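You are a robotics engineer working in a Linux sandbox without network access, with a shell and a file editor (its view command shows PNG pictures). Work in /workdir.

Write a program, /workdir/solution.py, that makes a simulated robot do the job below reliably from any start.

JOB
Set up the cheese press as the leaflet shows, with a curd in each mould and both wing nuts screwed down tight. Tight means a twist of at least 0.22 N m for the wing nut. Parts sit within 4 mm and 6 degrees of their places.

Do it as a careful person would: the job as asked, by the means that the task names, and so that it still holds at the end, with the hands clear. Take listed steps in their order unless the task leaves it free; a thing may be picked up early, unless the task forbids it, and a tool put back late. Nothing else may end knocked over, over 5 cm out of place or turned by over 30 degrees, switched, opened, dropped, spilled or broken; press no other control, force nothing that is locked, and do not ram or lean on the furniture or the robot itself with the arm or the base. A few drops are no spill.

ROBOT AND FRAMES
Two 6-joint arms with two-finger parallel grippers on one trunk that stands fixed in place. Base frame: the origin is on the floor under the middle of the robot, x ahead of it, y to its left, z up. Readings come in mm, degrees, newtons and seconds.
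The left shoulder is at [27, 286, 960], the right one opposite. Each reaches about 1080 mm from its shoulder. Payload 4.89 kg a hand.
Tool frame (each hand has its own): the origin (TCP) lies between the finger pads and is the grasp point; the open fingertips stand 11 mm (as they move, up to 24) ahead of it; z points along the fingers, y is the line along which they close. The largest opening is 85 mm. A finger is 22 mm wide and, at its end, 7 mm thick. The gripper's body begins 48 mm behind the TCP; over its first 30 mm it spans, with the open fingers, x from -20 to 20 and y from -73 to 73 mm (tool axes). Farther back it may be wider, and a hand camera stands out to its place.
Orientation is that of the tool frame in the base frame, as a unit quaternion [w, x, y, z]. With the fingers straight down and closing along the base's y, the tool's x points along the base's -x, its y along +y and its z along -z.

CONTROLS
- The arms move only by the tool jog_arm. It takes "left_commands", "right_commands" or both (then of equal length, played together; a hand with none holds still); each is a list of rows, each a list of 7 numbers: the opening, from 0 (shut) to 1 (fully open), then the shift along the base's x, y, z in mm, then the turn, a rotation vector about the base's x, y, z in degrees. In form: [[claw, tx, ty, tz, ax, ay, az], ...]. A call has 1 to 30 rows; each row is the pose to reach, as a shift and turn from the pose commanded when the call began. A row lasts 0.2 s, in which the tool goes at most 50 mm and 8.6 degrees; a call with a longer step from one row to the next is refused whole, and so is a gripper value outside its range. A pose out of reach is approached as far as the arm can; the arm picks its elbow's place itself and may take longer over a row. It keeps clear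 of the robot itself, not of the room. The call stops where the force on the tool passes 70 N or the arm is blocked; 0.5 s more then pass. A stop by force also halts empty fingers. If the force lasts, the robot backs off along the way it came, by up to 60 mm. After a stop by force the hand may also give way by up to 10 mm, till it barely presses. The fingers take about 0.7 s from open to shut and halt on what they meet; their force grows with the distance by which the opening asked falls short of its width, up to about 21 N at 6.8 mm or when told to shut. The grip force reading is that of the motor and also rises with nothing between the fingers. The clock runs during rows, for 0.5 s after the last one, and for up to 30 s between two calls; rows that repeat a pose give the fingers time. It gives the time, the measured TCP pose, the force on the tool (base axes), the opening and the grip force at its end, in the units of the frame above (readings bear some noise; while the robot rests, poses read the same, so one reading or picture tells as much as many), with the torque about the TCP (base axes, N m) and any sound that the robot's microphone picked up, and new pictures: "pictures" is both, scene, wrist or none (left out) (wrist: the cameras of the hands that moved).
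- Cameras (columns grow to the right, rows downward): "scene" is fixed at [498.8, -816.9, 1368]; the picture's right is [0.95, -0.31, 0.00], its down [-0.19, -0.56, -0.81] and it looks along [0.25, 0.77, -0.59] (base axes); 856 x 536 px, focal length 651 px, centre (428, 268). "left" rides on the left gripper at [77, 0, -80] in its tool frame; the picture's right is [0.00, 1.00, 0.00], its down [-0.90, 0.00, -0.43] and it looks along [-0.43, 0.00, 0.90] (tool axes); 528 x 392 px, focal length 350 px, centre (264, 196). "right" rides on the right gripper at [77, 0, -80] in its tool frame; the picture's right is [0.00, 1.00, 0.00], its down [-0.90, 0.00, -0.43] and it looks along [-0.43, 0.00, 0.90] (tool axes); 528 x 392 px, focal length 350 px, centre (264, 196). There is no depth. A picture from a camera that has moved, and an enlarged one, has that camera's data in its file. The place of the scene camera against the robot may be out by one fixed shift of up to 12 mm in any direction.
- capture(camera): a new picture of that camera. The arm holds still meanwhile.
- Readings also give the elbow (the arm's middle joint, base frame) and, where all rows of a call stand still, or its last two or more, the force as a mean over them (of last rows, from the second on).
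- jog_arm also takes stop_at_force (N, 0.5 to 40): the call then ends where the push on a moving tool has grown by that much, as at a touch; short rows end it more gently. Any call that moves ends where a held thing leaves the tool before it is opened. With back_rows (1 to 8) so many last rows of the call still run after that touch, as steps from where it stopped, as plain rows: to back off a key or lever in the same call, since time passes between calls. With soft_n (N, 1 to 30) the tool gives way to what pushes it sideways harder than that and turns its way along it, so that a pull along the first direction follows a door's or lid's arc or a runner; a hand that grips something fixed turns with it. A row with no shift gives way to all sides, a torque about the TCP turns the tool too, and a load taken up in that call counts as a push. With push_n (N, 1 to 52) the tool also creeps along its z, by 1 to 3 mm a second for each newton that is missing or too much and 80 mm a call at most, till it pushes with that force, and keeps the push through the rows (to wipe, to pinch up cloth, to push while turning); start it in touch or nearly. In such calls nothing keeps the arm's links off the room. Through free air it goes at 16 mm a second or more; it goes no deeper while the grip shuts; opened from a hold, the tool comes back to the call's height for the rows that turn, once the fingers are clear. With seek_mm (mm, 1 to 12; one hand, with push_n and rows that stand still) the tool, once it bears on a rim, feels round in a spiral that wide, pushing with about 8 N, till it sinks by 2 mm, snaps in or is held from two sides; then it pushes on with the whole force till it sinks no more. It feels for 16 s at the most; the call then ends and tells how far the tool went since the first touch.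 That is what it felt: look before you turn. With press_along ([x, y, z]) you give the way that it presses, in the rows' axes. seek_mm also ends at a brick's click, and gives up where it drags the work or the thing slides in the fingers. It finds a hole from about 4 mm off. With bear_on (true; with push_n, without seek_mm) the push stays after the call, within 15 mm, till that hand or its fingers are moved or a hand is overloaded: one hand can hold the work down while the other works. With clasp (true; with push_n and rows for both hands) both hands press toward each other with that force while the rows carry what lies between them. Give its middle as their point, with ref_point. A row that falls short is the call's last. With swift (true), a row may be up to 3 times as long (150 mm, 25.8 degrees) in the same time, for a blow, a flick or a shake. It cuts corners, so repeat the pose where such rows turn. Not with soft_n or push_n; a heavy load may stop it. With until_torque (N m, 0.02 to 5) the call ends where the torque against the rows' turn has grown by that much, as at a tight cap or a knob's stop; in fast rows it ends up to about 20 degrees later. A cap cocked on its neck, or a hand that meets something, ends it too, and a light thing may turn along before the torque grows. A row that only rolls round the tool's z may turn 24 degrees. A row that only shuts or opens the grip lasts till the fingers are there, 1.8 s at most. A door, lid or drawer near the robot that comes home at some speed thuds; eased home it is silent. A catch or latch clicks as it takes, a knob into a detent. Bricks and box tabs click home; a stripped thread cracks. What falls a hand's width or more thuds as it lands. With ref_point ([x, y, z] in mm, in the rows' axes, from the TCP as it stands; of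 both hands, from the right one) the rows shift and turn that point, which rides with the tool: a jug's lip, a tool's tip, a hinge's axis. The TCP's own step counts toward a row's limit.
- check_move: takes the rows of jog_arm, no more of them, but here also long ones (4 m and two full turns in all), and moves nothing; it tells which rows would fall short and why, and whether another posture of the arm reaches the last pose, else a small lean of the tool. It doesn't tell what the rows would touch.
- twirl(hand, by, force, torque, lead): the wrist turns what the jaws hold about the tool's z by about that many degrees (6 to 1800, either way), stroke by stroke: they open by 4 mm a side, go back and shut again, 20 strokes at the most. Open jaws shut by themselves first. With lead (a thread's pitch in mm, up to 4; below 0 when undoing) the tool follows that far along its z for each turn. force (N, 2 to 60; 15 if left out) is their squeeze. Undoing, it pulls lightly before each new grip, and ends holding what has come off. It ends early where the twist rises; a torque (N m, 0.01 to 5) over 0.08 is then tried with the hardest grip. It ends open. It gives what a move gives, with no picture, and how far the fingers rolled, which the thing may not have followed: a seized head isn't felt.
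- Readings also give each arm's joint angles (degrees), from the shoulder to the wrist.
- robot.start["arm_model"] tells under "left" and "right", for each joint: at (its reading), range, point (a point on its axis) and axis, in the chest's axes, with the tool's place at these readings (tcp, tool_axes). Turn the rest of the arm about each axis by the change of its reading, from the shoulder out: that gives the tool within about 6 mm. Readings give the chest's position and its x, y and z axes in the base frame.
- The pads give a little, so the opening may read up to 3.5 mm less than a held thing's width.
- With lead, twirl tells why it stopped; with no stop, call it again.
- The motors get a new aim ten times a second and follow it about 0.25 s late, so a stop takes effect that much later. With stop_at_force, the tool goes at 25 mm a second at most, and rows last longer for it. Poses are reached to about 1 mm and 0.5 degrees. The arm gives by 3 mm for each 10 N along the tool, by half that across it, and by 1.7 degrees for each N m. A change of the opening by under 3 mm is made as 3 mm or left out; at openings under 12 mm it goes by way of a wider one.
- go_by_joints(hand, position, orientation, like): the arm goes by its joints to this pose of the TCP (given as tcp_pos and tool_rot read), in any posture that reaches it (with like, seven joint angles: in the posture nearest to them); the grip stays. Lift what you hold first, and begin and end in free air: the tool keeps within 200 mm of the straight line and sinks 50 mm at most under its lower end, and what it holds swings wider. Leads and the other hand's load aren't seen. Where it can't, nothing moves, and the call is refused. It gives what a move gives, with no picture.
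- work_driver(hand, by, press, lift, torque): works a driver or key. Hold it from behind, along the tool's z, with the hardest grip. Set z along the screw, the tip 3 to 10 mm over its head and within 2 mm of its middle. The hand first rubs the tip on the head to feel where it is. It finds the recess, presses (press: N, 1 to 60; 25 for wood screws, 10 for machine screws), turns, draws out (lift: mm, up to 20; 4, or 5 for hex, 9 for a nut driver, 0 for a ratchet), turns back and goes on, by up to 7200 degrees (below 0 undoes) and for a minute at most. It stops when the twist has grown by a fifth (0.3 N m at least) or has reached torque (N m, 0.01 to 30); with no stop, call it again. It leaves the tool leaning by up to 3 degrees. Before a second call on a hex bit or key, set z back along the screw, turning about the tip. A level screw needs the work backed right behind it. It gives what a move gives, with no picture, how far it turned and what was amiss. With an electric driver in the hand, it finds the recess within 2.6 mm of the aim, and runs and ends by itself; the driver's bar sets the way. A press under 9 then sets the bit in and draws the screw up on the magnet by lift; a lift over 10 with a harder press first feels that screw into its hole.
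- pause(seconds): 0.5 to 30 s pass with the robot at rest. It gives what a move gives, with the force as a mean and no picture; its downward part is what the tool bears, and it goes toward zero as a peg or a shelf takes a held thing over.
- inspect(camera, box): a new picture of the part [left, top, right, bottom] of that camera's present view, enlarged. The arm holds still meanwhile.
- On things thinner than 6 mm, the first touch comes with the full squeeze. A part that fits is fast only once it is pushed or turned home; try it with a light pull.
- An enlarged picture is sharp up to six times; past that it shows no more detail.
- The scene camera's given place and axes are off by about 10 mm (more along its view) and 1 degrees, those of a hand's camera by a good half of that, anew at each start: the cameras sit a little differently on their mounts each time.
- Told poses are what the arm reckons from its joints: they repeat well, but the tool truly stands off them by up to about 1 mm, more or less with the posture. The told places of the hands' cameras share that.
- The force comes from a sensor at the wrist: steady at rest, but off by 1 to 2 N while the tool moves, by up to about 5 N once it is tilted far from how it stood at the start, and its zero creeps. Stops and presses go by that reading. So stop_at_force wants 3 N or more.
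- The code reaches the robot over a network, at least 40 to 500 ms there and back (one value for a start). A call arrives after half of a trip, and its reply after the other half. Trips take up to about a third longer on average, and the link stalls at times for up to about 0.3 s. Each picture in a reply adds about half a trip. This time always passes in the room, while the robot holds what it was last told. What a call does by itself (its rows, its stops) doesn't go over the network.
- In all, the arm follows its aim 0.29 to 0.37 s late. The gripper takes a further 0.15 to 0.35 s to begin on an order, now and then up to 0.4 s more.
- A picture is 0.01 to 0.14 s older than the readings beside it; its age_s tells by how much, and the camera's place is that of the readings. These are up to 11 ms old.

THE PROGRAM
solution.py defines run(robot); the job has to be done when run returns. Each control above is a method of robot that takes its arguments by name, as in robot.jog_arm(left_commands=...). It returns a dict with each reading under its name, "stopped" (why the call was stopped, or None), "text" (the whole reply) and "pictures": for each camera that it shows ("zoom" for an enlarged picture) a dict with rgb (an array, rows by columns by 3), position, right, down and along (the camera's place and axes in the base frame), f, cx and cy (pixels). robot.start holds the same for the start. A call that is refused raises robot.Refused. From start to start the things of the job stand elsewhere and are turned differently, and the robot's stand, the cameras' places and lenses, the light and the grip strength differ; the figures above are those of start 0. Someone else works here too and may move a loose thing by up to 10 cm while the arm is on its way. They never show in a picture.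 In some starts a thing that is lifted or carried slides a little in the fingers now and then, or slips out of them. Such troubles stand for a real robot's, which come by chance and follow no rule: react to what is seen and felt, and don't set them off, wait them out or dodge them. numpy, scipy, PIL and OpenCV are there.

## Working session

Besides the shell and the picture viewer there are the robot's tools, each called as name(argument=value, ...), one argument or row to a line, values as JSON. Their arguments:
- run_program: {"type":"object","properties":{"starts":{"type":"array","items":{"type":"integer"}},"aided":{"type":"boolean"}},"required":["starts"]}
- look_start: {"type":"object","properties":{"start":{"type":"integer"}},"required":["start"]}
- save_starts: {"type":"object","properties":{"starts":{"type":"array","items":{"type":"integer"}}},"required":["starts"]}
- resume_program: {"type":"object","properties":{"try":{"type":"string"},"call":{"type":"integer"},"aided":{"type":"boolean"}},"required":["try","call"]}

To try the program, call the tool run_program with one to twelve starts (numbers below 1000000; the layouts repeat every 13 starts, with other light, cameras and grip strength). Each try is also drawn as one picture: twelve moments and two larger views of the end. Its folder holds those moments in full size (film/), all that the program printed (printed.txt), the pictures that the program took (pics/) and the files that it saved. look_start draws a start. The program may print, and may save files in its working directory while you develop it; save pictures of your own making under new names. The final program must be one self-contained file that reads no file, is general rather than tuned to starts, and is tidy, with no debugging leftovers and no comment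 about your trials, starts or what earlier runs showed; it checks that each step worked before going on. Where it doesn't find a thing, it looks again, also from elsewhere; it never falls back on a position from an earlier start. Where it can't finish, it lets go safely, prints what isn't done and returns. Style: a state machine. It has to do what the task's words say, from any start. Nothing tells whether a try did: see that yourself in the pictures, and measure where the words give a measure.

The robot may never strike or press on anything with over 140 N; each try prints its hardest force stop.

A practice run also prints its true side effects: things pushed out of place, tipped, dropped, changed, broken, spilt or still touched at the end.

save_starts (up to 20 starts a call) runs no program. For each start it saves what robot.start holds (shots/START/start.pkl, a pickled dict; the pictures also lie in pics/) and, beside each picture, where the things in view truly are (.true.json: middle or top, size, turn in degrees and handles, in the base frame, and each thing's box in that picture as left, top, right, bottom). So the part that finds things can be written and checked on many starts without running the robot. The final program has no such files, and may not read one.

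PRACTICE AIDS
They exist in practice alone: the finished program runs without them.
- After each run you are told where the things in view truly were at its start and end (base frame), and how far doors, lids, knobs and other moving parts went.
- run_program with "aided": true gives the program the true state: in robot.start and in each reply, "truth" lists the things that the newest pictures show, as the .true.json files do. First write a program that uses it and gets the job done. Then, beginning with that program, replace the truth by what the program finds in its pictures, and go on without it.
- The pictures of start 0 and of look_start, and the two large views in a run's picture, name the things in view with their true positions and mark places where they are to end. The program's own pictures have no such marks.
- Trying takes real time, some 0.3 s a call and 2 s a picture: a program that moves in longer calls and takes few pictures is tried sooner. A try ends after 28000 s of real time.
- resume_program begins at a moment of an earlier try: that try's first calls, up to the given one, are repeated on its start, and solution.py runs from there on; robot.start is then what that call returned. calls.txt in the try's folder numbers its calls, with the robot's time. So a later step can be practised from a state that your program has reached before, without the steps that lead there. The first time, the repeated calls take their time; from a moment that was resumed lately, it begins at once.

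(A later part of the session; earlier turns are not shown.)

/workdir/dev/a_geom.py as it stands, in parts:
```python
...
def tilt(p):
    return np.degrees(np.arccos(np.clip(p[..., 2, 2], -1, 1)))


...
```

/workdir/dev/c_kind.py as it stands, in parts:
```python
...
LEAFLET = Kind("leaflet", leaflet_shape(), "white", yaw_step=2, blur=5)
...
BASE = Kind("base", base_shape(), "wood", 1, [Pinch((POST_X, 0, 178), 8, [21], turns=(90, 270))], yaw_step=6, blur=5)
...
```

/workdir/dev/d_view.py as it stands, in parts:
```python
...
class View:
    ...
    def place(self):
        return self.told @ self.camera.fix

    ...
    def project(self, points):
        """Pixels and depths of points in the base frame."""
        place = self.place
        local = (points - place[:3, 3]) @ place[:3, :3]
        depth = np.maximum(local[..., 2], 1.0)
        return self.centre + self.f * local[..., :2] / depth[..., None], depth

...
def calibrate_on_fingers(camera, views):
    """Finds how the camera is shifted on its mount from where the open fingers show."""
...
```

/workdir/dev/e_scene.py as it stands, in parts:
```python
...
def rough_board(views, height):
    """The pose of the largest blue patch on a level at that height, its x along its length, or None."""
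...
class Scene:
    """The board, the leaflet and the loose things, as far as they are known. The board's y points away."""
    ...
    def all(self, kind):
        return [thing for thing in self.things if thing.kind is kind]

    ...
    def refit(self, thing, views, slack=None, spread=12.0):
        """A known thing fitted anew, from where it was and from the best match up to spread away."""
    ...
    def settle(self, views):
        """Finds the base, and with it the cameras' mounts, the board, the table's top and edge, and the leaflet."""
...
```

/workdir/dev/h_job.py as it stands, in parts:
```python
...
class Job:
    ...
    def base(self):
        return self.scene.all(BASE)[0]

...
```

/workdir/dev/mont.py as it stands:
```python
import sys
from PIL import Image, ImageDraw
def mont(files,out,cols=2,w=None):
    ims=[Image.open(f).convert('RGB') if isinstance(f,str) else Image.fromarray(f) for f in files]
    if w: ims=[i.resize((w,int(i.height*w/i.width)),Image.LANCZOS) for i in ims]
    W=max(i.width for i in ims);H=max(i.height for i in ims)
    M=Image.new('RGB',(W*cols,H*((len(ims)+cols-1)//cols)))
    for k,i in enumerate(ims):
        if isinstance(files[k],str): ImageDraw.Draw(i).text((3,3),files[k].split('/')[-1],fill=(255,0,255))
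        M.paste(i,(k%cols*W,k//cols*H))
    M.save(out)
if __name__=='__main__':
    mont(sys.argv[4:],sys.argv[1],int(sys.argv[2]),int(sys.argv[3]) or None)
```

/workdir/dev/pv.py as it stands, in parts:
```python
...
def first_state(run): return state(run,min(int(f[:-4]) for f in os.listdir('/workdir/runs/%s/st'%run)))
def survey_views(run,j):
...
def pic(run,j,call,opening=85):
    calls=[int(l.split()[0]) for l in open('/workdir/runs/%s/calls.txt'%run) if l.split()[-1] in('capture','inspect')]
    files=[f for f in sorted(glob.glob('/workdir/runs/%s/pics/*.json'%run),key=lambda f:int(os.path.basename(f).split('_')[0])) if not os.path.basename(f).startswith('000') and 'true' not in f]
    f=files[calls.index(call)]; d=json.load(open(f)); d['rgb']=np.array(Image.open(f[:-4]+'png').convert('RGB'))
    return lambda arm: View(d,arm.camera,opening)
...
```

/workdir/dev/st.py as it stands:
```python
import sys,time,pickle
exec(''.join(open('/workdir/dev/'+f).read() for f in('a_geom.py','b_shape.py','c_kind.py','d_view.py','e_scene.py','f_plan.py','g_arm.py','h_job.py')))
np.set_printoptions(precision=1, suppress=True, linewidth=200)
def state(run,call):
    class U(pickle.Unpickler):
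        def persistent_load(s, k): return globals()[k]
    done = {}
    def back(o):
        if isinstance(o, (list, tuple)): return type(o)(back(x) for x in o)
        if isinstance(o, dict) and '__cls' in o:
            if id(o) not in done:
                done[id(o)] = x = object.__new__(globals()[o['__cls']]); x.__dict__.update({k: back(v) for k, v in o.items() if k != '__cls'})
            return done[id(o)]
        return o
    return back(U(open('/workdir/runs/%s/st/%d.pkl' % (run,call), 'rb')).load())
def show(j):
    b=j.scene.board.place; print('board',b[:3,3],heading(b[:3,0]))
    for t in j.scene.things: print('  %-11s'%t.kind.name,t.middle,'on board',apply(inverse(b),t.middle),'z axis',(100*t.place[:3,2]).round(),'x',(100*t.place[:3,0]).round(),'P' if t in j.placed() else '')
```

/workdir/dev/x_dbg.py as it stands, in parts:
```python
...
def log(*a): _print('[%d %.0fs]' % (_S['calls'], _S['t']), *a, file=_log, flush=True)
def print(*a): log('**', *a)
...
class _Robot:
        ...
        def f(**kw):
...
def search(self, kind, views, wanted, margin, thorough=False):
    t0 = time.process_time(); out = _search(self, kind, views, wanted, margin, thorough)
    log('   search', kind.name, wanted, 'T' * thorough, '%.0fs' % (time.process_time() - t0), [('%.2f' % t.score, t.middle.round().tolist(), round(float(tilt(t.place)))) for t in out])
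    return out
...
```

```bash
cd /workdir/runs/026_start26; sed -n 243,266p log.txt | cut -c1-200; ls st; cd ../026_start32; sed -n 272,294p log.txt | cut -c1-200; ls st; cat > /tmp/a.py <<'E'
exec(open('/workdir/dev/st.py').read())
j=state('026_start26',345); show(j)
j=state('026_start32',326); show(j)
E
OMP_NUM_THREADS=1 python3 /tmp/a.py
```

```text
[308 683s]    fit#92 spring 0.74/0.74 moved [-0.5 -0.3  0.1] 0.0 tilt 0.0 z 0.2 ERR [-0.9  0.  -0.7] tilt 0
[308 683s]    fit#93 spring 0.74/0.74 moved [-0.  -0.3 -0.1] 0.0 tilt 0.0 z 0.0 ERR [-0.4  0.1 -0.9] tilt 0
[309 687s]    feel left None [-0.5 -0.1  0.2]
[310 688s]    fingers 0 19.6 N 22.2 Tz 0.02 [-0.4  0.   0.2]
[311 690s]    stop: stopped in row 6 (right hand): the held thing left the tool; the commanded pose is now the [0.1, 0.2, -0.3] w 0.0 
[311 690s] ** Trouble: the right hand did not arrive (stopped in row 6 (right hand): the held thing left the tool; the commanded pose is now the measured one)
[311 690s] RECOVER spring [ 949.6 -279.9  756.1]
[312 692s]    fingers 33 34.0 N 0.0 Tz -0.02 [-0.1  0.4 -0.9]
[313 694s] REVIEW spring [ 949.9 -279.8  781.3]
[345 747s]    search base 1  7s [('0.60', [757.0, -110.0, 839.0], 0)]
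[345 747s]    fit#94 base 0.73/0.74 moved [-0.1 -0.6 -0.1] 0.1 tilt 0.1 z 0.1 ERR [-0.5 -0.2 -0.2] tilt 0
[345 747s]    fit#95 base 0.73/0.74 moved [ 0. -0. -0.] 0.0 tilt 0.0 z 0.0 ERR [-0.6 -0.2 -0.3] tilt 0
[345 747s]    search red bar 1  1s [('0.77', [905.0, -349.0, 756.0], 0)]
[345 747s]    search wing nut 2  2s [('0.68', [689.0, -403.0, 750.0], 91), ('0.64', [755.0, -378.0, 751.0], 91)]
[345 747s]    search spring 1  1s [('0.58', [963.0, -202.0, 739.0], 97)]
[345 747s] LOCATE spring [ 962.6 -202.   739.3]
[349 766s]    fit#96 spring 0.61/0.61 moved [ 1.1 -1.   0.6] 4.1 tilt 96.4 z -0.2 ERR [-0.2 -1.9 -0.1] tilt 90
[349 766s] TAKE spring [ 963.8 -202.9  739.9]
[349 766s] DRAG spring [ 963.8 -202.9  739.9]
[352 773s]    feel left 2.2 [-0.8  0.8  1. ]
[355 778s] LOOK_NEARBY spring [ 970.2 -178.8  739.9]
[362 792s]    search spring 1 T 1s [('0.59', [970.0, -181.0, 738.0], 91)]
[362 792s] LOCATE spring [ 970.5 -180.5  738.3]
[366 799s]    fit#97 spring 0.66/0.66 moved [-1.   1.4  0.9] 2.0 tilt 89.2 z -2.7 ERR [-0.5  0.9 -0.9] tilt 90
121.pkl
139.pkl
156.pkl
173.pkl
191.pkl
234.pkl
251.pkl
268.pkl
287.pkl
304.pkl
34.pkl
345.pkl
362.pkl
379.pkl
396.pkl
406.pkl
423.pkl
439.pkl
456.pkl
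473.pkl
490.pkl
506.pkl
79.pkl
98.pkl
[306 644s] LOCATE wing nut [ 994.5 -288.9  751.4]
[310 653s]    fit#110 wing nut 0.53/0.57 moved [ 8.6 -0.6 -1.6] 46.6 tilt 94.5 z 9.2 ERR [ 0.1 -2.5  1.8] tilt 104
[310 653s] TAKE wing nut [1003.1 -289.5  749.8]
[310 653s]    grasp right lean 15 cost 6.4 [ 993.5 -296.3  772.2] 24.0 38.0 4 release lean 10 [ 738.7 -300.7  782.6]
[312 659s]    fit#111 wing nut 0.72/0.82 moved [-1.2 -0.4 -0.2] 3.0 tilt 96.4 z 9.4 ERR [-1.1 -2.9  1.6] tilt 104
[312 659s]    fit#112 wing nut 0.56/0.61 moved [-0.3  0.1 -0.7] 3.2 tilt 96.3 z 8.8 ERR [-0.2 -2.4  1.1] tilt 104
[313 663s]    feel left None [0.4 0.6 0.9]
[314 664s]    fingers 0 15.1 N 30.1 Tz 0.03 [1.2 0.3 0.6]
[314 664s] ** The fingers did not get the wing nut.
[315 666s]    fingers 38 38.4 N 0.0 Tz 0.02 [0.2 0.3 0.9]
[316 667s] LOCATE wing nut [1002.8 -289.4  749.1]
[320 673s]    fit#113 wing nut 0.18/0.29 moved [-0.2 -0.1 -1.3] 3.1 tilt 96.6 z 7.5 ERR [-4.5 -4.5  5.7] tilt 0
[320 673s] ** The wing nut is not where it was.
[320 673s] LOOK_NEARBY wing nut [1002.8 -289.4  749.1]
[326 683s]    search wing nut 1 T 4s [('0.59', [1007.0, -285.0, 742.0], 0)]
[326 683s] LOCATE wing nut [1007.4 -285.1  742.3]
[328 689s]    fit#114 wing nut 0.64/0.79 moved [ 0.2  0.  -0. ] 0.5 tilt 0.0 z -11.1 ERR [ 0.5 -0.1  0.3] tilt 0
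[328 689s] TAKE wing nut [1007.5 -285.1  742.3]
[328 689s] DRAG wing nut [1007.5 -285.1  742.3]
[331 697s]    feel left None [0.1 0.1 0.7]
[332 698s] LOOK_NEARBY wing nut [1007.5 -285.1  742.3]
[339 713s]    search wing nut 1 T 2s [('0.71', [1008.0, -285.0, 742.0], 0)]
[339 713s] LOCATE wing nut [1007.8 -285.2  741.6]
115.pkl
132.pkl
150.pkl
168.pkl
186.pkl
203.pkl
220.pkl
238.pkl
255.pkl
271.pkl
289.pkl
306.pkl
326.pkl
339.pkl
34.pkl
352.pkl
365.pkl
378.pkl
391.pkl
404.pkl
417.pkl
430.pkl
443.pkl
456.pkl
469.pkl
482.pkl
495.pkl
508.pkl
521.pkl
54.pkl
79.pkl
98.pkl
board [797.  -97.5 729.7] -88.2908012219238
  base        [ 757.4 -110.2  838.7] on board [ 11.5 -39.9 109. ] z axis [  0.  -0. 100.] x [-46. -89.  -0.] 
  leaflet     [1080.7   -8.2  861.7] on board [-80.9 286.3 132. ] z axis [  0.  -0. 100.] x [   3. -100.   -0.] 
  pan         [ 756.8 -111.9  777.8] on board [ 13.1 -40.6  48.1] z axis [ -0.  -0. 100.] x [47. 88.  0.] P
  mould       [ 742.1 -139.3  802.4] on board [ 40.1 -56.1  72.7] z axis [ -0.  -0. 100.] x [-22. -98.  -0.] P
  mould       [771.5 -83.2 802.4] on board [-15.  -25.   72.8] z axis [ -0.  -0. 100.] x [ 98. -22.   0.] P
  curd        [772.  -83.  797.7] on board [-15.3 -24.6  68.1] z axis [ -0.  -0. 100.] x [-30.  95.   0.] P
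  curd        [ 742.4 -139.4  797.7] on board [ 40.2 -55.8  68. ] z axis [ -0.  -0. 100.] x [ -4. 100.   0.] P
  wooden bar  [ 757.5 -110.7  866.7] on board [ 12.  -39.9 137. ] z axis [ -0.  -0. 100.] x [-47. -89.  -0.] P
  spring      [799.6 -30.5 888.1] on board [-66.9   4.6 158.4] z axis [ -0.  -0. 100.] x [ 53. -85.   0.] P
  follower    [ 741.7 -139.   840.3] on board [ 39.8 -56.5 110.6] z axis [ -0.  -0. 100.] x [-96. -30.  -0.] P
  follower    [771.1 -82.7 840.3] on board [-15.6 -25.5 110.7] z axis [ -0.  -0. 100.] x [22. 98.  0.] P
  red bar     [ 905.  -349.1  756.1] on board [254.7 100.5  26.4] z axis [ -0.  -0. 100.] x [ -3. 100.   0.] 
  wing nut    [ 688.9 -403.   750.4] on board [ 302.1 -117.1   20.7] z axis [99. 13. -1.] x [-12.  93. -34.] 
  wing nut    [ 755.1 -377.7  750.6] on board [278.8 -50.2  20.9] z axis [-62.  79.  -2.] x [-74. -58.  34.] 
  spring      [ 962.6 -202.   739.3] on board [109.3 162.5   9.6] z axis [ -1.  99. -13.] x [-100.   -1.   -0.] 
board [845.5 -61.1 729.6] -89.93989136852436
  base        [ 748.3 -101.4  838.6] on board [ 40.2 -97.2 109.1] z axis [ -0.   0. 100.] x [   3. -100.    0.] 
  leaflet     [1161.2   -5.2  861.6] on board [-55.6 315.8 132. ] z axis [ -0.   0. 100.] x [  -5. -100.    0.] 
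  red bar     [ 748.6 -101.3  909.6] on board [ 40.2 -97.  180.1] z axis [ -0.  -0. 100.] x [ -2. 100.   0.] P
  wooden bar  [ 748.4 -101.3  866.6] on board [ 40.1 -97.2 137.1] z axis [ -0.   0. 100.] x [ -3. 100.  -0.] P
  pan         [ 748.6 -100.9  777.7] on board [ 39.8 -97.   48.2] z axis [ -0.   0. 100.] x [ -3. 100.  -0.] P
  mould       [ 750.4 -133.3  802.4] on board [ 72.1 -95.2  72.8] z axis [ -0.   0. 100.] x [-96. -29.   0.] P
  mould       [748.  -70.3 802.3] on board [  9.2 -97.6  72.7] z axis [ -0.   0. 100.] x [69. 73. -0.] P
  curd        [ 750.8 -133.7  797.7] on board [ 72.6 -94.7  68.1] z axis [ -0.   0. 100.] x [   3. -100.    0.] P
  curd        [748.1 -71.2 797.6] on board [ 10.  -97.4  68. ] z axis [ -0.   0. 100.] x [100.   3.   0.] P
  spring      [744.8 -12.5 887.9] on board [ -48.7 -100.7  158.3] z axis [ -0.  -0. 100.] x [48. 88.  0.] P
  spring      [ 750.8 -191.2  888.1] on board [130.  -94.8 158.6] z axis [  0.  -0. 100.] x [-85. -53.   0.] P
  follower    [ 751.  -133.7  840.3] on board [ 72.5 -94.6 110.7] z axis [ -0.   0. 100.] x [   3. -100.    0.] P
  follower    [748.4 -70.5 840.2] on board [  9.3 -97.1 110.6] z axis [ -0.   0. 100.] x [-96. -28.  -0.] P
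  wing nut    [ 792.4 -404.5  749.6] on board [343.3 -53.5  20. ] z axis [ 34. -80. -49.] x [92. 38.  1.] 
  wing nut    [1007.4 -285.1  742.3] on board [224.2 161.6  12.8] z axis [ -0.   0. 100.] x [-54.  84.  -0.] 
```

```bash
cd /workdir; python3 dev/mont.py /tmp/m.png 3 500 runs/026_start26/ov/096.jpg runs/026_start26/ov/097.jpg runs/026_start26/ov/101.jpg runs/026_start32/ov/110.jpg runs/026_start32/ov/111.jpg runs/026_start32/ov/115.jpg; ls runs/026_start26 runs/026_start26/film
```

```text
runs/026_start26:
calls.txt
film
film.png
log.txt
ov
pics
printed.txt
solution.py
st

runs/026_start26/film:
00_0s.png
01_28s.png
02_92s.png
03_121s.png
04_200s.png
05_260s.png
06_365s.png
07_454s.png
08_630s.png
09_780s.png
10_1019s.png
11_1104s.png
```

View /tmp/m.png

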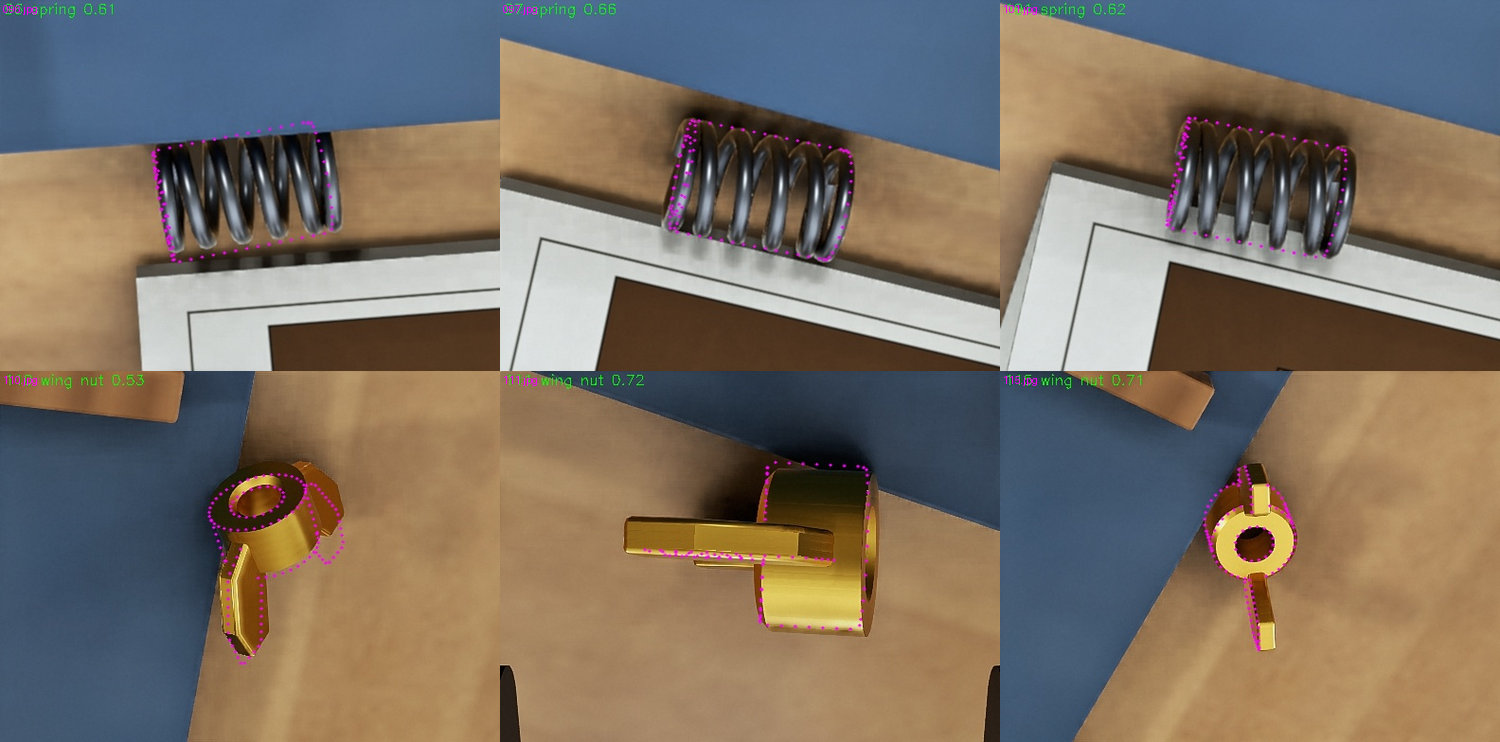

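```bash
cd /workdir/runs; for d in 02[2-6]_*; do awk -v d=$d '/^\[[0-9]+ [0-9]+s\] [A-Z_]+ /{st=$3" "$4" "$5} /left the tool/&&/stop:/{print d, $1, st, $7,$8} /has left the fingers|doesn.t show in the fingers/{print d,$1,st,"gone"}' $d/log.txt; done; echo; for d in 026_*; do echo $d $(cat $d/printed.txt | tail -1); done; grep -hE '\*\*' 026_start33/log.txt | cut -c1-150
```

```text
022_start10 [44 CARRY base [826.9 gone
022_start10 [214 CARRY follower [986.1 13 (left
022_start10 [258 CARRY follower [962.7 17 (left
022_start2 [254 TAKE wing nut 1 (right
022_start3 [44 CARRY base [836.4 gone
022_start3 [399 TAKE wing nut 1 (right
022_start5 [45 CARRY base [730.8 gone
022_start5 [384 STAND_UP wing nut 16 (right
022_start6 [45 CARRY base [806.9 gone
022_start7 [355 TAKE wing nut 1 (right
022_start8 [45 CARRY base [820.4 gone
022_start8 [93 CARRY base [726.3 gone
022_start9 [46 CARRY base [823.8 gone
023_start4 [62 TAKE wing nut 1 (right
023_start5 [129 TAKE wing nut 1 (right
024_start15 [227 CARRY wooden bar 8 (right
024_start15 [490 STAND_UP wing nut 18 (right
024_start16 [156 CARRY curd [845. 8 (left
024_start16 [159 SET_ASIDE curd [845.4 gone
024_start16 [162 SET_ASIDE curd [848.7 gone
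024_start16 [348 SET_ASIDE wing nut 16 (right
024_start18 [264 TAKE red bar 6 (right
024_start19 [362 SET_ASIDE wing nut 22 (right
024_start19 [561 TAKE wing nut 6 (right
024_start20 [64 TAKE pan [867.8 6 (left
024_start20 [167 CARRY curd [776.3 5 (left
024_start20 [170 SET_ASIDE curd [776.5 gone
024_start20 [173 SET_ASIDE curd [779.1 gone
024_start20 [236 SET_ASIDE curd [655.9 21 (left
024_start22 [351 CARRY wing nut gone
024_start22 [485 SET_ASIDE wing nut gone
025_start18 [437 CARRY wing nut 5 (right
026_start26 [45 CARRY base [823.2 21 (right
026_start26 [200 CARRY follower [779.9 8 (left
026_start26 [311 TAKE spring [ 6 (right
026_start27 [216 CARRY wooden bar 4 (right
026_start27 [311 CARRY red bar 5 (right
026_start33 [130 CARRY curd [775.4 gone
026_start33 [334 SET_ASIDE wing nut gone
026_start33 [494 STAND_UP wing nut 13 (right

026_start26 placed 9 tight 0 troubles 3 reviews 3 losses 1 drags 10 failed 0 handlings 23 real 1838
026_start27 placed 13 tight 2 troubles 2 reviews 2 losses 0 drags 0 failed 0 handlings 21 real 2846
026_start28 placed 13 tight 2 troubles 0 reviews 0 losses 0 drags 0 failed 0 handlings 20 real 2521
026_start29 placed 13 tight 2 troubles 1 reviews 1 losses 1 drags 0 failed 0 handlings 23 real 3124
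026_start30 placed 13 tight 2 troubles 0 reviews 0 losses 0 drags 0 failed 0 handlings 20 real 2719
026_start31 placed 13 tight 2 troubles 0 reviews 0 losses 0 drags 1 failed 0 handlings 19 real 2582
026_start32 placed 11 tight 0 troubles 0 reviews 0 losses 1 drags 16 failed 1 handlings 32 real 1839
026_start33 placed 13 tight 2 troubles 3 reviews 3 losses 2 drags 0 failed 0 handlings 27 real 3393
026_start34 placed 1 tight 0 troubles 9 reviews 8 losses 0 drags 0 failed 0 handlings 11 real 2447
026_start35
026_start36 placed 13 tight 0 troubles 8 reviews 8 losses 1 drags 0 failed 0 handlings 20 real 3090
026_start37 placed 0 tight 0 troubles 8 reviews 8 losses 1 drags 0 failed 1 handlings 9 real 2040
[130 332s] ** Trouble: the curd has left the fingers
[334 836s] ** Trouble: the wing nut has left the fingers
[419 1044s] ** The wing nut is not where it was.
[442 1097s] ** The wing nut is not where it was.
[494 1225s] ** Trouble: the right hand did not arrive (stopped in row 13 (right hand): the held thing left the tool; the commanded pose is now the mea
[774 1904s] ** The press is set up and both wing nuts are tight.
```

```bash
cd /workdir/runs; mkdir -p ../dev/bak26; cp ../dev/[a-h]_*.py ../dev/x_dbg.py ../dev/bak26/; sed -n 36,42p 026_start32/calls.txt; cat 026_start32/pics/020_zoom.json; echo; python3 - <<'E'
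import re,glob,collections
import numpy as np
S=collections.defaultdict(list)
for d in sorted(glob.glob('/workdir/runs/02[4-6]_*')):
    st=None
    for l in open(d+'/log.txt'):
        m=re.match(r'\[\d+ \d+s\] ([A-Z_]+) ?([a-z ]*)',l)
        if m: st=(m[1],m[2].strip())
        m=re.search(r'fit#(\d+) base ([\d.]+)/([\d.]+) moved \[(.*?)\] ([\d.]+) .*?(ERR \[(.*?)\])?( tilt \d+)?$',l)
        if m and st[0] in('FIT_IN','HOLD_BASE'):
            mv=np.linalg.norm(np.array(m[4].split(),float)); S[st].append((float(m[2]),float(m[3]),mv,float(m[5])))
            if mv>1.5 or float(m[5])>0.8: print(d[-11:],st,l.strip()[:140])
for k,v in S.items():
    v=np.array(v); print(k,len(v),'score',np.percentile(v[:,0],[0,10,50]).round(2),'sup',np.percentile(v[:,1],[0,10,50]).round(2),'mv',np.percentile(v[:,2],[50,90,100]).round(1),'turn',np.percentile(v[:,3],[50,90,100]).round(1))
E
```

```text
36 91.1 s jog_arm
37 91.3 s inspect
38 94.3 s jog_arm
39 94.5 s inspect
40 98.3 s jog_arm
41 99.7 s jog_arm
42 101.3 s jog_arm

024_start20 ('HOLD_BASE', '') [532 1385s]    fit#159 base 0.63/0.70 moved [ 1.5 -0.4  0. ] 0.4 tilt 0.0 z -0.1 ERR [ 1.4  0.3 -0.4] tilt 0
024_start22 ('FIT_IN', 'red bar') [290 610s]    fit#108 base 0.08/0.29 moved [-3.8  1.9 -0. ] 6.2 tilt 0.1 z 0.2 ERR [-4.1  2.3 -0.3] tilt 0
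024_start25 ('FIT_IN', 'pan') [68 184s]    fit#11 base 0.66/0.69 moved [ 0.1 -1.5  0. ] 0.2 tilt 0.1 z -2.8 ERR [ 0.5 -1.1 -2.4] tilt 0
024_start25 ('HOLD_BASE', '') [429 971s]    fit#160 base 0.56/0.73 moved [ 0.9 -1.5  0. ] 0.4 tilt 0.1 z -2.8 ERR [ 1.  -0.7 -2.3] tilt 0
026_start29 ('FIT_IN', 'mould') [205 406s]    fit#55 base 0.77/0.79 moved [-0.6 -3.5 -0. ] 0.0 tilt 0.0 z -0.1 ERR [-0.8 -1.7 -2.5] tilt 0
026_start29 ('FIT_IN', 'curd') [241 476s]    fit#71 base 0.69/0.77 moved [-0.2  2.2 -0. ] 0.2 tilt 0.0 z -0.1 ERR [-0.7  0.2 -2.5] tilt 0
026_start29 ('FIT_IN', 'follower') [260 516s]    fit#79 base 0.68/0.71 moved [ 2.  -0.1 -0. ] 0.1 tilt 0.0 z -0.1 ERR [ 1.3  0.1 -2.5] tilt 0
026_start29 ('FIT_IN', 'follower') [304 634s]    fit#95 base 0.63/0.68 moved [-1.8  0.2 -0. ] 0.1 tilt 0.0 z -0.1 ERR [-0.5  0.3 -2.5] tilt 0
026_start29 ('HOLD_BASE', '') [503 1085s]    fit#170 base 0.65/0.68 moved [2.4 0.7 0. ] 0.6 tilt 0.0 z -0.1 ERR [ 2.4  1.6 -2.5] tilt 0
026_start36 ('FIT_IN', 'red bar') [250 548s]    fit#91 base 0.16/0.67 moved [-9.1 -0.7  0. ] 5.7 tilt 0.0 z 0.0 ERR [-8.8 -1.6 -0.1] tilt 0
026_start36 ('FIT_IN', 'wing nut') [339 746s]    fit#118 base 0.48/0.50 moved [11.9  3.6  0. ] 1.4 tilt 0.0 z 0.0 ERR [ 3.9  2.2 -0.1] tilt 0
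026_start36 ('HOLD_BASE', '') [480 1040s]    fit#148 base 0.63/0.69 moved [-2.1 -0.4 -0. ] 0.3 tilt 0.0 z -0.0 ERR [-1.8 -0.7 -0.2] tilt 0
026_start37 ('FIT_IN', 'pan') [45 110s]    fit#5 base 0.30/0.38 moved [-0.5 -1.2  0. ] 1.0 tilt 0.0 z -0.0 ERR [-0.5 -0.9  0.3] tilt 0
026_start37 ('FIT_IN', 'pan') [255 554s]    fit#55 base 0.46/0.53 moved [-1.5  0.5 -0. ] 0.2 tilt 0.1 z 0.4 ERR [0.2 0.1 0.6] tilt 0
026_start37 ('FIT_IN', 'pan') [312 694s]    fit#65 base 0.42/0.47 moved [-0.4 -1.8  0. ] 0.9 tilt 0.0 z 0.2 ERR [-0.3 -2.3  0.4] tilt 0
026_start37 ('FIT_IN', 'pan') [478 1104s]    fit#97 base 0.45/0.50 moved [-0.6 -1.4  0. ] 0.8 tilt 0.1 z 0.3 ERR [-0.3 -1.9  0.5] tilt 0
('FIT_IN', 'pan') 55 score [0.27 0.44 0.71] sup [0.38 0.49 0.73] mv [0.6 1.3 1.8] turn [0.1 0.4 1. ]
('FIT_IN', 'mould') 110 score [0.48 0.62 0.76] sup [0.68 0.77 0.83] mv [0.2 0.5 3.6] turn [0.  0.1 0.6]
('FIT_IN', 'curd') 42 score [0.58 0.67 0.74] sup [0.67 0.71 0.8 ] mv [0.3 0.8 2.2] turn [0.1 0.2 0.3]
('FIT_IN', 'follower') 42 score [0.42 0.62 0.74] sup [0.68 0.72 0.82] mv [0.3 0.7 2. ] turn [0.1 0.2 0.2]
('FIT_IN', 'wooden bar') 20 score [0.49 0.55 0.6 ] sup [0.81 0.82 0.86] mv [0.6 1.  1.5] turn [0.1 0.2 0.3]
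('FIT_IN', 'spring') 39 score [0.5  0.63 0.75] sup [0.59 0.7  0.81] mv [0.4 0.9 1.5] turn [0.1 0.2 0.8]
('FIT_IN', 'red bar') 20 score [0.   0.07 0.44] sup [0.29 0.66 0.94] mv [0.6 1.5 9.1] turn [0.1 1.2 6.2]
('FIT_IN', 'wing nut') 39 score [0.4  0.5  0.73] sup [0.5  0.69 0.82] mv [ 0.3  0.7 12.4] turn [0.1 0.2 1.4]
('HOLD_BASE', '') 22 score [0.51 0.57 0.63] sup [0.65 0.68 0.73] mv [0.5 1.7 2.5] turn [0.1 0.4 0.7]cat: 026_start32/pics/020_zoom.json: No such file or directory
```

```bash
cd /workdir; ls runs/026_start32/pics | sed -n 30,44p; cat $(ls runs/026_start32/pics/*zoom.json | head -1); echo; cat > /tmp/cal.py <<'E'
exec(open('/workdir/dev/pv.py').read())
from multiprocessing import Pool
def one(run):
    try: j=first_state(run)
    except Exception as e: return run+' none'
    views=survey_views(run,j); old=[a.camera.fix[:3,3].copy() for a in j.arms]; oz=j.base.place[2,3]
    for a in j.arms: calibrate_on_fingers(a.camera,[v for v in views if v.camera is a.camera])
    mid=[a.camera.fix[:3,3].copy() for a in j.arms]
    sc=Scene(rough_board(views,742.)); ok=sc.settle(views)
    return '%s old z %.1f new z %.1f'%(run,oz,sc.all(BASE)[0].place[2,3])+' old %s %s fingers %s %s new %s %s'%(*old,*mid,*[a.camera.fix[:3,3] for a in j.arms])
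runs=[os.path.basename(d) for d in sorted(glob.glob('/workdir/runs/02[46]_*'))]
with Pool(os.cpu_count()) as p:
    for r in p.imap(one,runs): print(r)
E
nproc; time OMP_NUM_THREADS=1 python3 /tmp/cal.py
```

```text
032_left.png
035_left.json
035_left.png
037_left.json
037_left.png
040_left.json
040_left.png
042_left.json
042_left.png
046_zoom.json
046_zoom.png
049_zoom.json
049_zoom.png
054_zoom.json
054_zoom.png
{"position": [718.0, -164.1, 1083.0], "right": [-0.6411, 0.7675, -0.0035], "down": [0.6918, 0.5797, 0.4305], "along": [0.3324, 0.2736, -0.9026], "f": 350.5, "cx": 264.0, "cy": 196.0, "age_s": 0.02}
2
024_start14 old z 741.5 new z 741.5 old [ 7.5 -0.4 -9. ] [ 5.2 -5.8  0.2] fingers [ 7.3 -0.6 -8.9] [ 5.4 -5.7  0.2] new [ 7.5 -0.4 -9. ] [ 5.2 -5.8  0.2]
024_start15 old z 741.4 new z 741.3 old [-5.2 -2.2 16.5] [2.  0.4 0.9] fingers [-4.9 -2.4 16.6] [2.3 0.5 0.8] new [-5.2 -2.2 16.5] [2.  0.4 0.9]
024_start16 old z 742.0 new z 742.1 old [ 0.2 -5.7  5.9] [ 0.9 -1.1 -7.2] fingers [ 0.3 -5.6  5.8] [ 0.9 -0.9 -7.2] new [ 0.2 -5.7  5.9] [ 0.9 -1.1 -7.2]
024_start17 old z 741.7 new z 741.7 old [ -2.2   1.4 -11.4] [3.6 6.4 4.6] fingers [ -2.3   1.7 -11.5] [3.8 6.7 4.5] new [ -2.2   1.4 -11.4] [3.6 6.4 4.6]
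024_start18 old z 739.9 new z 739.9 old [-3.5 -3.3  3. ] [-3.8  4.  -2.6] fingers [-3.4 -3.3  2.9] [-3.8  3.6 -2.5] new [-3.5 -3.3  3. ] [-3.8  4.  -2.6]
024_start19 old z 741.2 new z 741.1 old [1.2 2.6 1.8] [-2.1  1.3 -7.1] fingers [1.2 2.5 1.9] [-1.8  1.2 -7.1] new [1.2 2.6 1.8] [-2.1  1.3 -7.1]
024_start20 old z 741.7 new z 741.7 old [3.3 3.3 8.2] [ 4.6 -3.7  2.2] fingers [3.3 3.2 8.2] [ 4.6 -3.8  2.2] new [3.3 3.3 8.2] [ 4.6 -3.7  2.2]
024_start21 old z 741.2 new z 741.2 old [-4.1 -4.4 -2.9] [-1.8 -1.8 -7.2] fingers [-4.  -4.4 -2.9] [-1.8 -1.4 -7.4] new [-4.1 -4.4 -2.9] [-1.8 -1.8 -7.2]
024_start22 old z 741.5 new z 741.5 old [ 5.7 -0.2  5.4] [ 5.7 -3.8  0.9] fingers [ 6.1 -0.1  5. ] [ 5.4 -3.6  0.9] new [ 5.7 -0.2  5.4] [ 5.7 -3.8  0.9]
024_start23 old z 741.8 new z 741.8 old [-0.4  4.8  0. ] [  2.1   2.2 -11.6] fingers [-0.2  4.8  0.1] [  2.6   2.4 -11.6] new [-0.4  4.8  0. ] [  2.1   2.2 -11.6]
024_start24 old z 741.6 new z 741.6 old [-3.7  2.7  2.4] [-5.7 -2.4  2.2] fingers [-3.6  2.6  2.4] [-5.7 -2.3  2.2] new [-3.7  2.7  2.4] [-5.7 -2.4  2.2]
024_start25 old z 742.4 new z 742.4 old [-4.7 -2.8  3.9] [-2.8  4.4  2.9] fingers [-4.5 -2.8  3.9] [-2.8  4.9  2.8] new [-4.7 -2.8  3.9] [-2.8  4.4  2.9]
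026_start26 old z 741.7 new z 741.7 old [-1.7  3.2  3.3] [-0.1  0.  -2.6] fingers [-1.4  3.3  3.2] [-0.1  0.2 -2.6] new [-1.7  3.1  3.3] [-0.1  0.  -2.6]
026_start27 old z 742.5 new z 742.5 old [ 0.2 -2.4 -4.4] [-3.9 -0.1 -7.6] fingers [ 0.  -2.4 -4.4] [-4.4  0.1 -7.7] new [ 0.2 -2.4 -4.4] [-3.9 -0.1 -7.6]
026_start28 old z 742.2 new z 742.2 old [-2.7 -2.6  0.6] [ 2.2 -1.9 -5.7] fingers [-2.5 -2.5  0.6] [ 2.1 -1.8 -5.7] new [-2.7 -2.6  0.6] [ 2.2 -1.9 -5.7]
026_start29 old z 739.6 new z 739.7 old [ -3.2   3.  -13.7] [3.9 1.3 5.1] fingers [ -3.1   3.2 -13.8] [3.7 0.9 5.2] new [ -3.2   3.  -13.8] [3.9 1.3 5.1]
026_start30 old z 741.9 new z 741.9 old [-4.7 -3.1 -4. ] [ 1.  -4.  -0.3] fingers [-4.6 -3.  -4. ] [ 0.9 -3.9 -0.4] new [-4.7 -3.1 -4. ] [ 1.  -4.  -0.3]
026_start31 old z 742.1 new z 742.1 old [1.7 1.3 3.7] [-1.8  1.3  4.5] fingers [1.9 1.3 3.7] [-1.8  1.3  4.5] new [1.7 1.3 3.7] [-1.8  1.3  4.5]
026_start32 old z 741.6 new z 741.6 old [-3.2 -4.3 -8.5] [0.9 3.6 6.3] fingers [-3.1 -4.4 -8.5] [1.  3.5 6.3] new [-3.2 -4.3 -8.5] [0.9 3.6 6.3]
026_start33 old z 741.1 new z 741.1 old [ 3.8 -0.3 -3.1] [ 0.5 -3.1 -7.5] fingers [ 3.6 -0.5 -3. ] [ 0.2 -3.1 -7.5] new [ 3.8 -0.3 -3.1] [ 0.5 -3.1 -7.5]
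026_start34 old z 741.5 new z 741.5 old [-1.7  6.5 -3.5] [-2.2  3.3 -1.5] fingers [-1.3  6.8 -3.6] [-2.3  3.5 -1.6] new [-1.7  6.5 -3.5] [-2.2  3.3 -1.5]
026_start35 none
026_start36 old z 741.8 new z 741.8 old [ 1.   1.3 12.7] [ 0.3 -4.6  6. ] fingers [ 1.3  1.4 12.7] [ 0.7 -4.6  6. ] new [ 1.   1.3 12.7] [ 0.3 -4.6  6. ]
026_start37 old z 742.3 new z 742.1 old [ 0.7 -0.8 17.2] [-0.4 -1.6  1.2] fingers [ 0.8 -4.  23.5] [ 0.1 -1.7  1.2] new [ 0.5 -4.5 23.7] [-0.3 -1.5  1.2]
real	1m19.372s
user	2m31.001s
sys	0m1.277s
```

```bash
cd /workdir; cat > /tmp/z.py <<'E'
exec(open('/workdir/dev/pv.py').read())
for d in sorted(glob.glob('/workdir/runs/02[46]_*')):
    run=os.path.basename(d)
    try: j=first_state(run)
    except Exception: continue
    T=[(t.kind.name[:3],round(t.place[2,3]-742-9*t.kind.bar,1)) for t in j.scene.things if tilt(t.place)<1 and t.kind is not LEAFLET and t.place[2,3]>736]
    print(run,'med %.1f'%np.median([z for _,z in T]),' '.join('%s %.1f'%t for t in T))
E
OMP_NUM_THREADS=1 python3 /tmp/z.py
```

```text
024_start14 med -0.2 bas -0.5 red 0.1 woo 0.3 pan -1.5 mou -0.5 cur -0.5 cur -0.1 spr 1.0 spr 1.0 fol -0.2
024_start15 med -0.2 bas -0.6 red -0.4 woo -0.3 mou -0.3 mou -0.4 cur -0.2 cur -0.1 spr 0.2 spr 0.1 fol -0.1
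024_start16 med 0.5 bas 0.0 red 0.7 woo 0.5 pan 0.0 mou 0.2 cur 0.5 cur 0.5 spr 1.3 spr -0.4
024_start17 med -0.3 bas -0.3 red 0.8 woo 0.4 mou -0.5 mou -0.0 cur -0.5 cur -0.3 spr 0.5 fol -0.8
024_start18 med -1.6 bas -2.1 red -2.3 woo -1.9 pan -2.8 mou -1.1 cur -1.2 cur -1.5 spr -1.5 spr -0.8 fol -1.7
024_start19 med -0.7 bas -0.8 red -1.9 woo -1.5 mou -0.6 cur -0.5 spr -0.7 spr -0.8 fol -0.2 fol -0.5
024_start20 med -0.1 bas -0.3 red -0.5 woo -0.2 mou -0.0 mou -0.1 cur 0.1 spr 0.4 spr -1.8 fol 0.2 fol 0.5
024_start21 med -0.5 bas -0.8 red -0.5 pan -1.4 mou -0.3 mou 0.1 cur -0.4 cur -0.3 spr 0.1 fol -1.0 fol -0.5
024_start22 med -0.3 bas -0.5 red 0.4 woo 0.6 pan -1.7 mou -0.4 mou -0.5 cur -0.1 spr 0.3 fol -0.9 fol -0.3
024_start23 med 0.2 bas -0.2 red 0.1 woo 0.1 mou 0.2 mou 0.1 cur 0.2 cur 0.1 spr 0.5 spr 0.3 fol 0.2
024_start24 med -0.1 bas -0.4 red -0.2 woo -0.1 pan -0.6 mou -0.1 mou -0.2 cur -0.2 cur -0.1 spr 0.1 spr -0.0 fol 0.1
024_start25 med 0.8 bas 0.4 red 0.9 woo 0.8 pan -0.1 mou -0.2 cur 0.8 spr 0.7 spr 1.1 fol 1.0 fol 0.0
026_start26 med 0.2 bas -0.3 red -0.8 woo -0.3 pan -0.2 mou 0.2 mou 0.1 cur 0.2 cur 0.2 spr 0.1 spr 0.3 fol 0.3 fol 0.3
026_start27 med 0.6 bas 0.5 red 1.3 woo 1.1 pan 0.2 mou 0.5 cur 0.6 cur 0.6 spr 1.1 spr 1.5 fol 0.7
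026_start28 med 0.5 bas 0.2 red 0.1 woo 0.3 mou 0.5 mou 0.6 cur 0.5 cur 0.4 spr 0.2 spr 0.5 fol 0.7
026_start29 med -2.0 bas -2.4 red -1.7 woo -1.4 pan -2.1 mou -2.1 cur -1.8 cur -2.0 spr -1.0 spr -3.2
026_start30 med 0.1 bas -0.1 red 1.0 woo 0.8 mou -0.1 mou -0.0 cur 0.1 cur 0.0 spr 0.6 fol 0.1
026_start31 med 0.5 bas 0.1 red 0.6 woo 0.5 pan -0.0 mou 0.3 cur 0.6 cur 0.5 spr 1.0 spr 0.0 fol 0.7
026_start32 med 0.1 bas -0.4 red 0.5 woo 0.3 mou -0.1 cur 0.1 spr 0.3 spr 0.4 fol 0.1 fol -0.1
026_start33 med -0.8 bas -0.9 red -0.9 woo -0.8 mou -0.7 mou -0.7 cur -0.4 spr -0.2 spr -3.1 fol -0.9 fol -0.2
026_start34 med 0.6 bas -0.5 red 0.0 woo -0.1 mou 0.6 mou 0.9 cur 0.5 cur 0.6 spr 0.6 fol 0.3 fol 0.6
026_start36 med 0.4 bas -0.2 red 0.3 woo 0.3 mou 0.4 mou 0.4 cur 0.5 cur 0.4 spr 0.8 spr 0.8 fol 0.7
026_start37 med 0.9 bas 0.3 red 0.8 woo 0.7 pan 1.4 mou 4.0 mou 4.6 cur 5.7 cur 0.2 spr 0.9 spr 0.8 fol 3.9
```

```bash
cd /workdir; cat runs/026_start32/pics/046_zoom.json; echo; cat > dev/loc0.py <<'E'
# builds /tmp/loc.pkl : list of LOCATE cases (run, call, kind name, prior place, things, views, truth centre, truth tilt)
exec(open('/workdir/dev/pv.py').read())
import re
def cases(runs):
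    for run in runs:
        try: lines=open('/workdir/runs/%s/log.txt'%run).read().split('\n')
        except Exception: continue
        sts={int(f[:-4]) for f in os.listdir('/workdir/runs/%s/st'%run)} if os.path.isdir('/workdir/runs/%s/st'%run) else set()
        calls=[int(l.split()[0]) for l in open('/workdir/runs/%s/calls.txt'%run) if l.split()[-1]=='inspect']
        for a,b in zip(lines,lines[1:]):
            m=re.match(r'\[(\d+) \d+s\] LOCATE ([a-z ]+) \[(.*)\]',a); n=re.match(r'\[(\d+) \d+s\]    fit#\d+ [a-z ]+ ([\d.]+)/[\d.]+ moved \[(.*?)\].*ERR \[(.*)\] tilt (\d+)',b)
            if not(m and n) or int(m[1]) not in sts: continue
            mid=np.array(m[3].split(),float); truth=mid+np.array(n[3].split(),float)-np.array(n[4].split(),float)
            yield run,int(m[1]),[c for c in calls if int(m[1])<c<=int(n[1])],mid,truth,int(n[5]),float(n[2])
def load(case):
    run,call,cs,mid,truth,tt,score=case
    j=state(run,call); j.scene.front=getattr(j.scene,'front',-225)
    th=min(j.scene.things,key=lambda t:np.linalg.norm(t.middle-mid)); views=[]
    for c in cs:
        mk=pic(run,j,c); both=[mk(a) for a in j.arms]
        views.append(max(both,key=lambda v:j.scene.refit(th,[v]).score+0.1*(abs(v.project(th.middle)[0]/v.size-0.5).max()<.1)+0.2*((v.told[1,3]>0)==(v.camera is j.arms[0].camera))*(abs(v.told[1,3])>200)))
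    return j,th,views
E
cat > /tmp/l1.py <<'E'
exec(open('/workdir/dev/loc0.py').read())
C=list(cases([os.path.basename(d) for d in sorted(glob.glob('/workdir/runs/02[246]_*'))]))
print(len(C))
import re
for run in sorted({c[0] for c in C}):
    for l in open('/workdir/runs/%s/log.txt'%run):
        pass
bad=[]
for run in sorted({c[0] for c in C}):
    L=open('/workdir/runs/%s/log.txt'%run).read().split('\n')
    for a,b in zip(L,L[1:]):
        if 'LOCATE' in a and 'ERR' in b:
            e=np.array(re.search(r'ERR \[(.*)\]',b)[1].split(),float); t=re.findall(r'tilt ([\d.]+)',b); sc=float(re.search(r'([\d.]+)/',b)[1])
            if sc>0.42 and (np.linalg.norm(e[:2])>2.0 or abs(float(t[0])-float(t[1]))>5): print(run[-10:],b[:150])
E
OMP_NUM_THREADS=1 python3 /tmp/l1.py
```

```text
{"position": [718.0, -164.1, 1083.0], "right": [-0.6411, 0.7675, -0.0035], "down": [0.6918, 0.5797, 0.4305], "along": [0.3324, 0.2736, -0.9026], "f": 350.5, "cx": 264.0, "cy": 196.0, "age_s": 0.02}Traceback (most recent call last):
  File "/tmp/l1.py", line 2, in <module>
    C=list(cases([os.path.basename(d) for d in sorted(glob.glob('/workdir/runs/02[246]_*'))]))
  File "<string>", line 9, in cases
FileNotFoundError: [Errno 2] No such file or directory: '/workdir/runs/026_start35/calls.txt'
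```

```bash
cd /workdir; rm -rf runs/026_start35; OMP_NUM_THREADS=1 python3 /tmp/l1.py
```

```text
672
022_start4 [319 641s]    fit#128 spring 0.49/0.67 moved [-0.3 -0.   0.1] 1.0 tilt 89.5 z -2.3 ERR [-2.8  0.2 -0.2] tilt 90
022_start4 [336 674s]    fit#134 spring 0.54/0.67 moved [ 0.1 -0.4 -0.8] 0.3 tilt 89.1 z 9.7 ERR [-0.9  2.  -0.1] tilt 90
24_start15 [57 146s]    fit#7 pan 0.65/0.69 moved [-0.   0.2  0.6] 2.5 tilt 10.9 z -0.3 ERR [-5.2  1.7 -0. ] tilt 9
24_start15 [295 667s]    fit#88 wooden bar 0.69/0.71 moved [-4.2  1.4 -0. ] 4.0 tilt 0.0 z 4.9 ERR [-2.  -0.2 -6.8] tilt 6
24_start19 [355 769s]    fit#124 wing nut 0.48/0.50 moved [ 8.3 -0.7  0.6] 53.6 tilt 90.9 z 8.8 ERR [-0.8 -2.6  1.8] tilt 104
24_start21 [312 707s]    fit#74 wooden bar 0.44/0.46 moved [ 0.4  4.8 -0.1] 0.4 tilt 0.0 z 30.5 ERR [-97.  207.2  20.7] tilt 0
24_start21 [422 966s]    fit#82 wooden bar 0.44/0.45 moved [-5.4 -8.1 -0. ] 0.1 tilt 0.0 z 30.9 ERR [-102.7  194.5   21.1] tilt 0
26_start26 [349 766s]    fit#96 spring 0.61/0.61 moved [ 1.1 -1.   0.6] 4.1 tilt 96.4 z -0.2 ERR [-0.2 -1.9 -0.1] tilt 90
26_start26 [494 1055s]    fit#105 spring 0.51/0.51 moved [0.2 0.8 0.9] 1.9 tilt 90.5 z -3.1 ERR [ 2.2  0.8 -1.5] tilt 90
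26_start28 [57 129s]    fit#7 pan 0.68/0.72 moved [-0.3  0.1  0.7] 2.4 tilt 10.7 z 0.3 ERR [-4.4  2.3  1.4] tilt 9
26_start29 [285 561s]    fit#89 follower 0.87/0.89 moved [-0.1 -0.   0. ] 0.0 tilt 0.0 z -1.0 ERR [ 2.1  0.  -3.8] tilt 0
26_start29 [331 694s]    fit#107 spring 0.83/0.83 moved [ 1.5 -0.   0. ] 0.0 tilt 0.0 z -0.9 ERR [ 2.3 -1.  -3.9] tilt 0
26_start32 [310 653s]    fit#110 wing nut 0.53/0.57 moved [ 8.6 -0.6 -1.6] 46.6 tilt 94.5 z 9.2 ERR [ 0.1 -2.5  1.8] tilt 104
26_start33 [56 154s]    fit#7 pan 0.76/0.78 moved [ 1.2 -0.1  0.1] 0.0 tilt 0.0 z -12.4 ERR [-4.5 -0.4 -1.3] tilt 0
26_start34 [62 149s]    fit#9 pan 0.67/0.68 moved [ 0.7 -0.1 -0.3] 2.6 tilt 6.8 z -1.1 ERR [-2.5  1.3 -1.6] tilt 0
```

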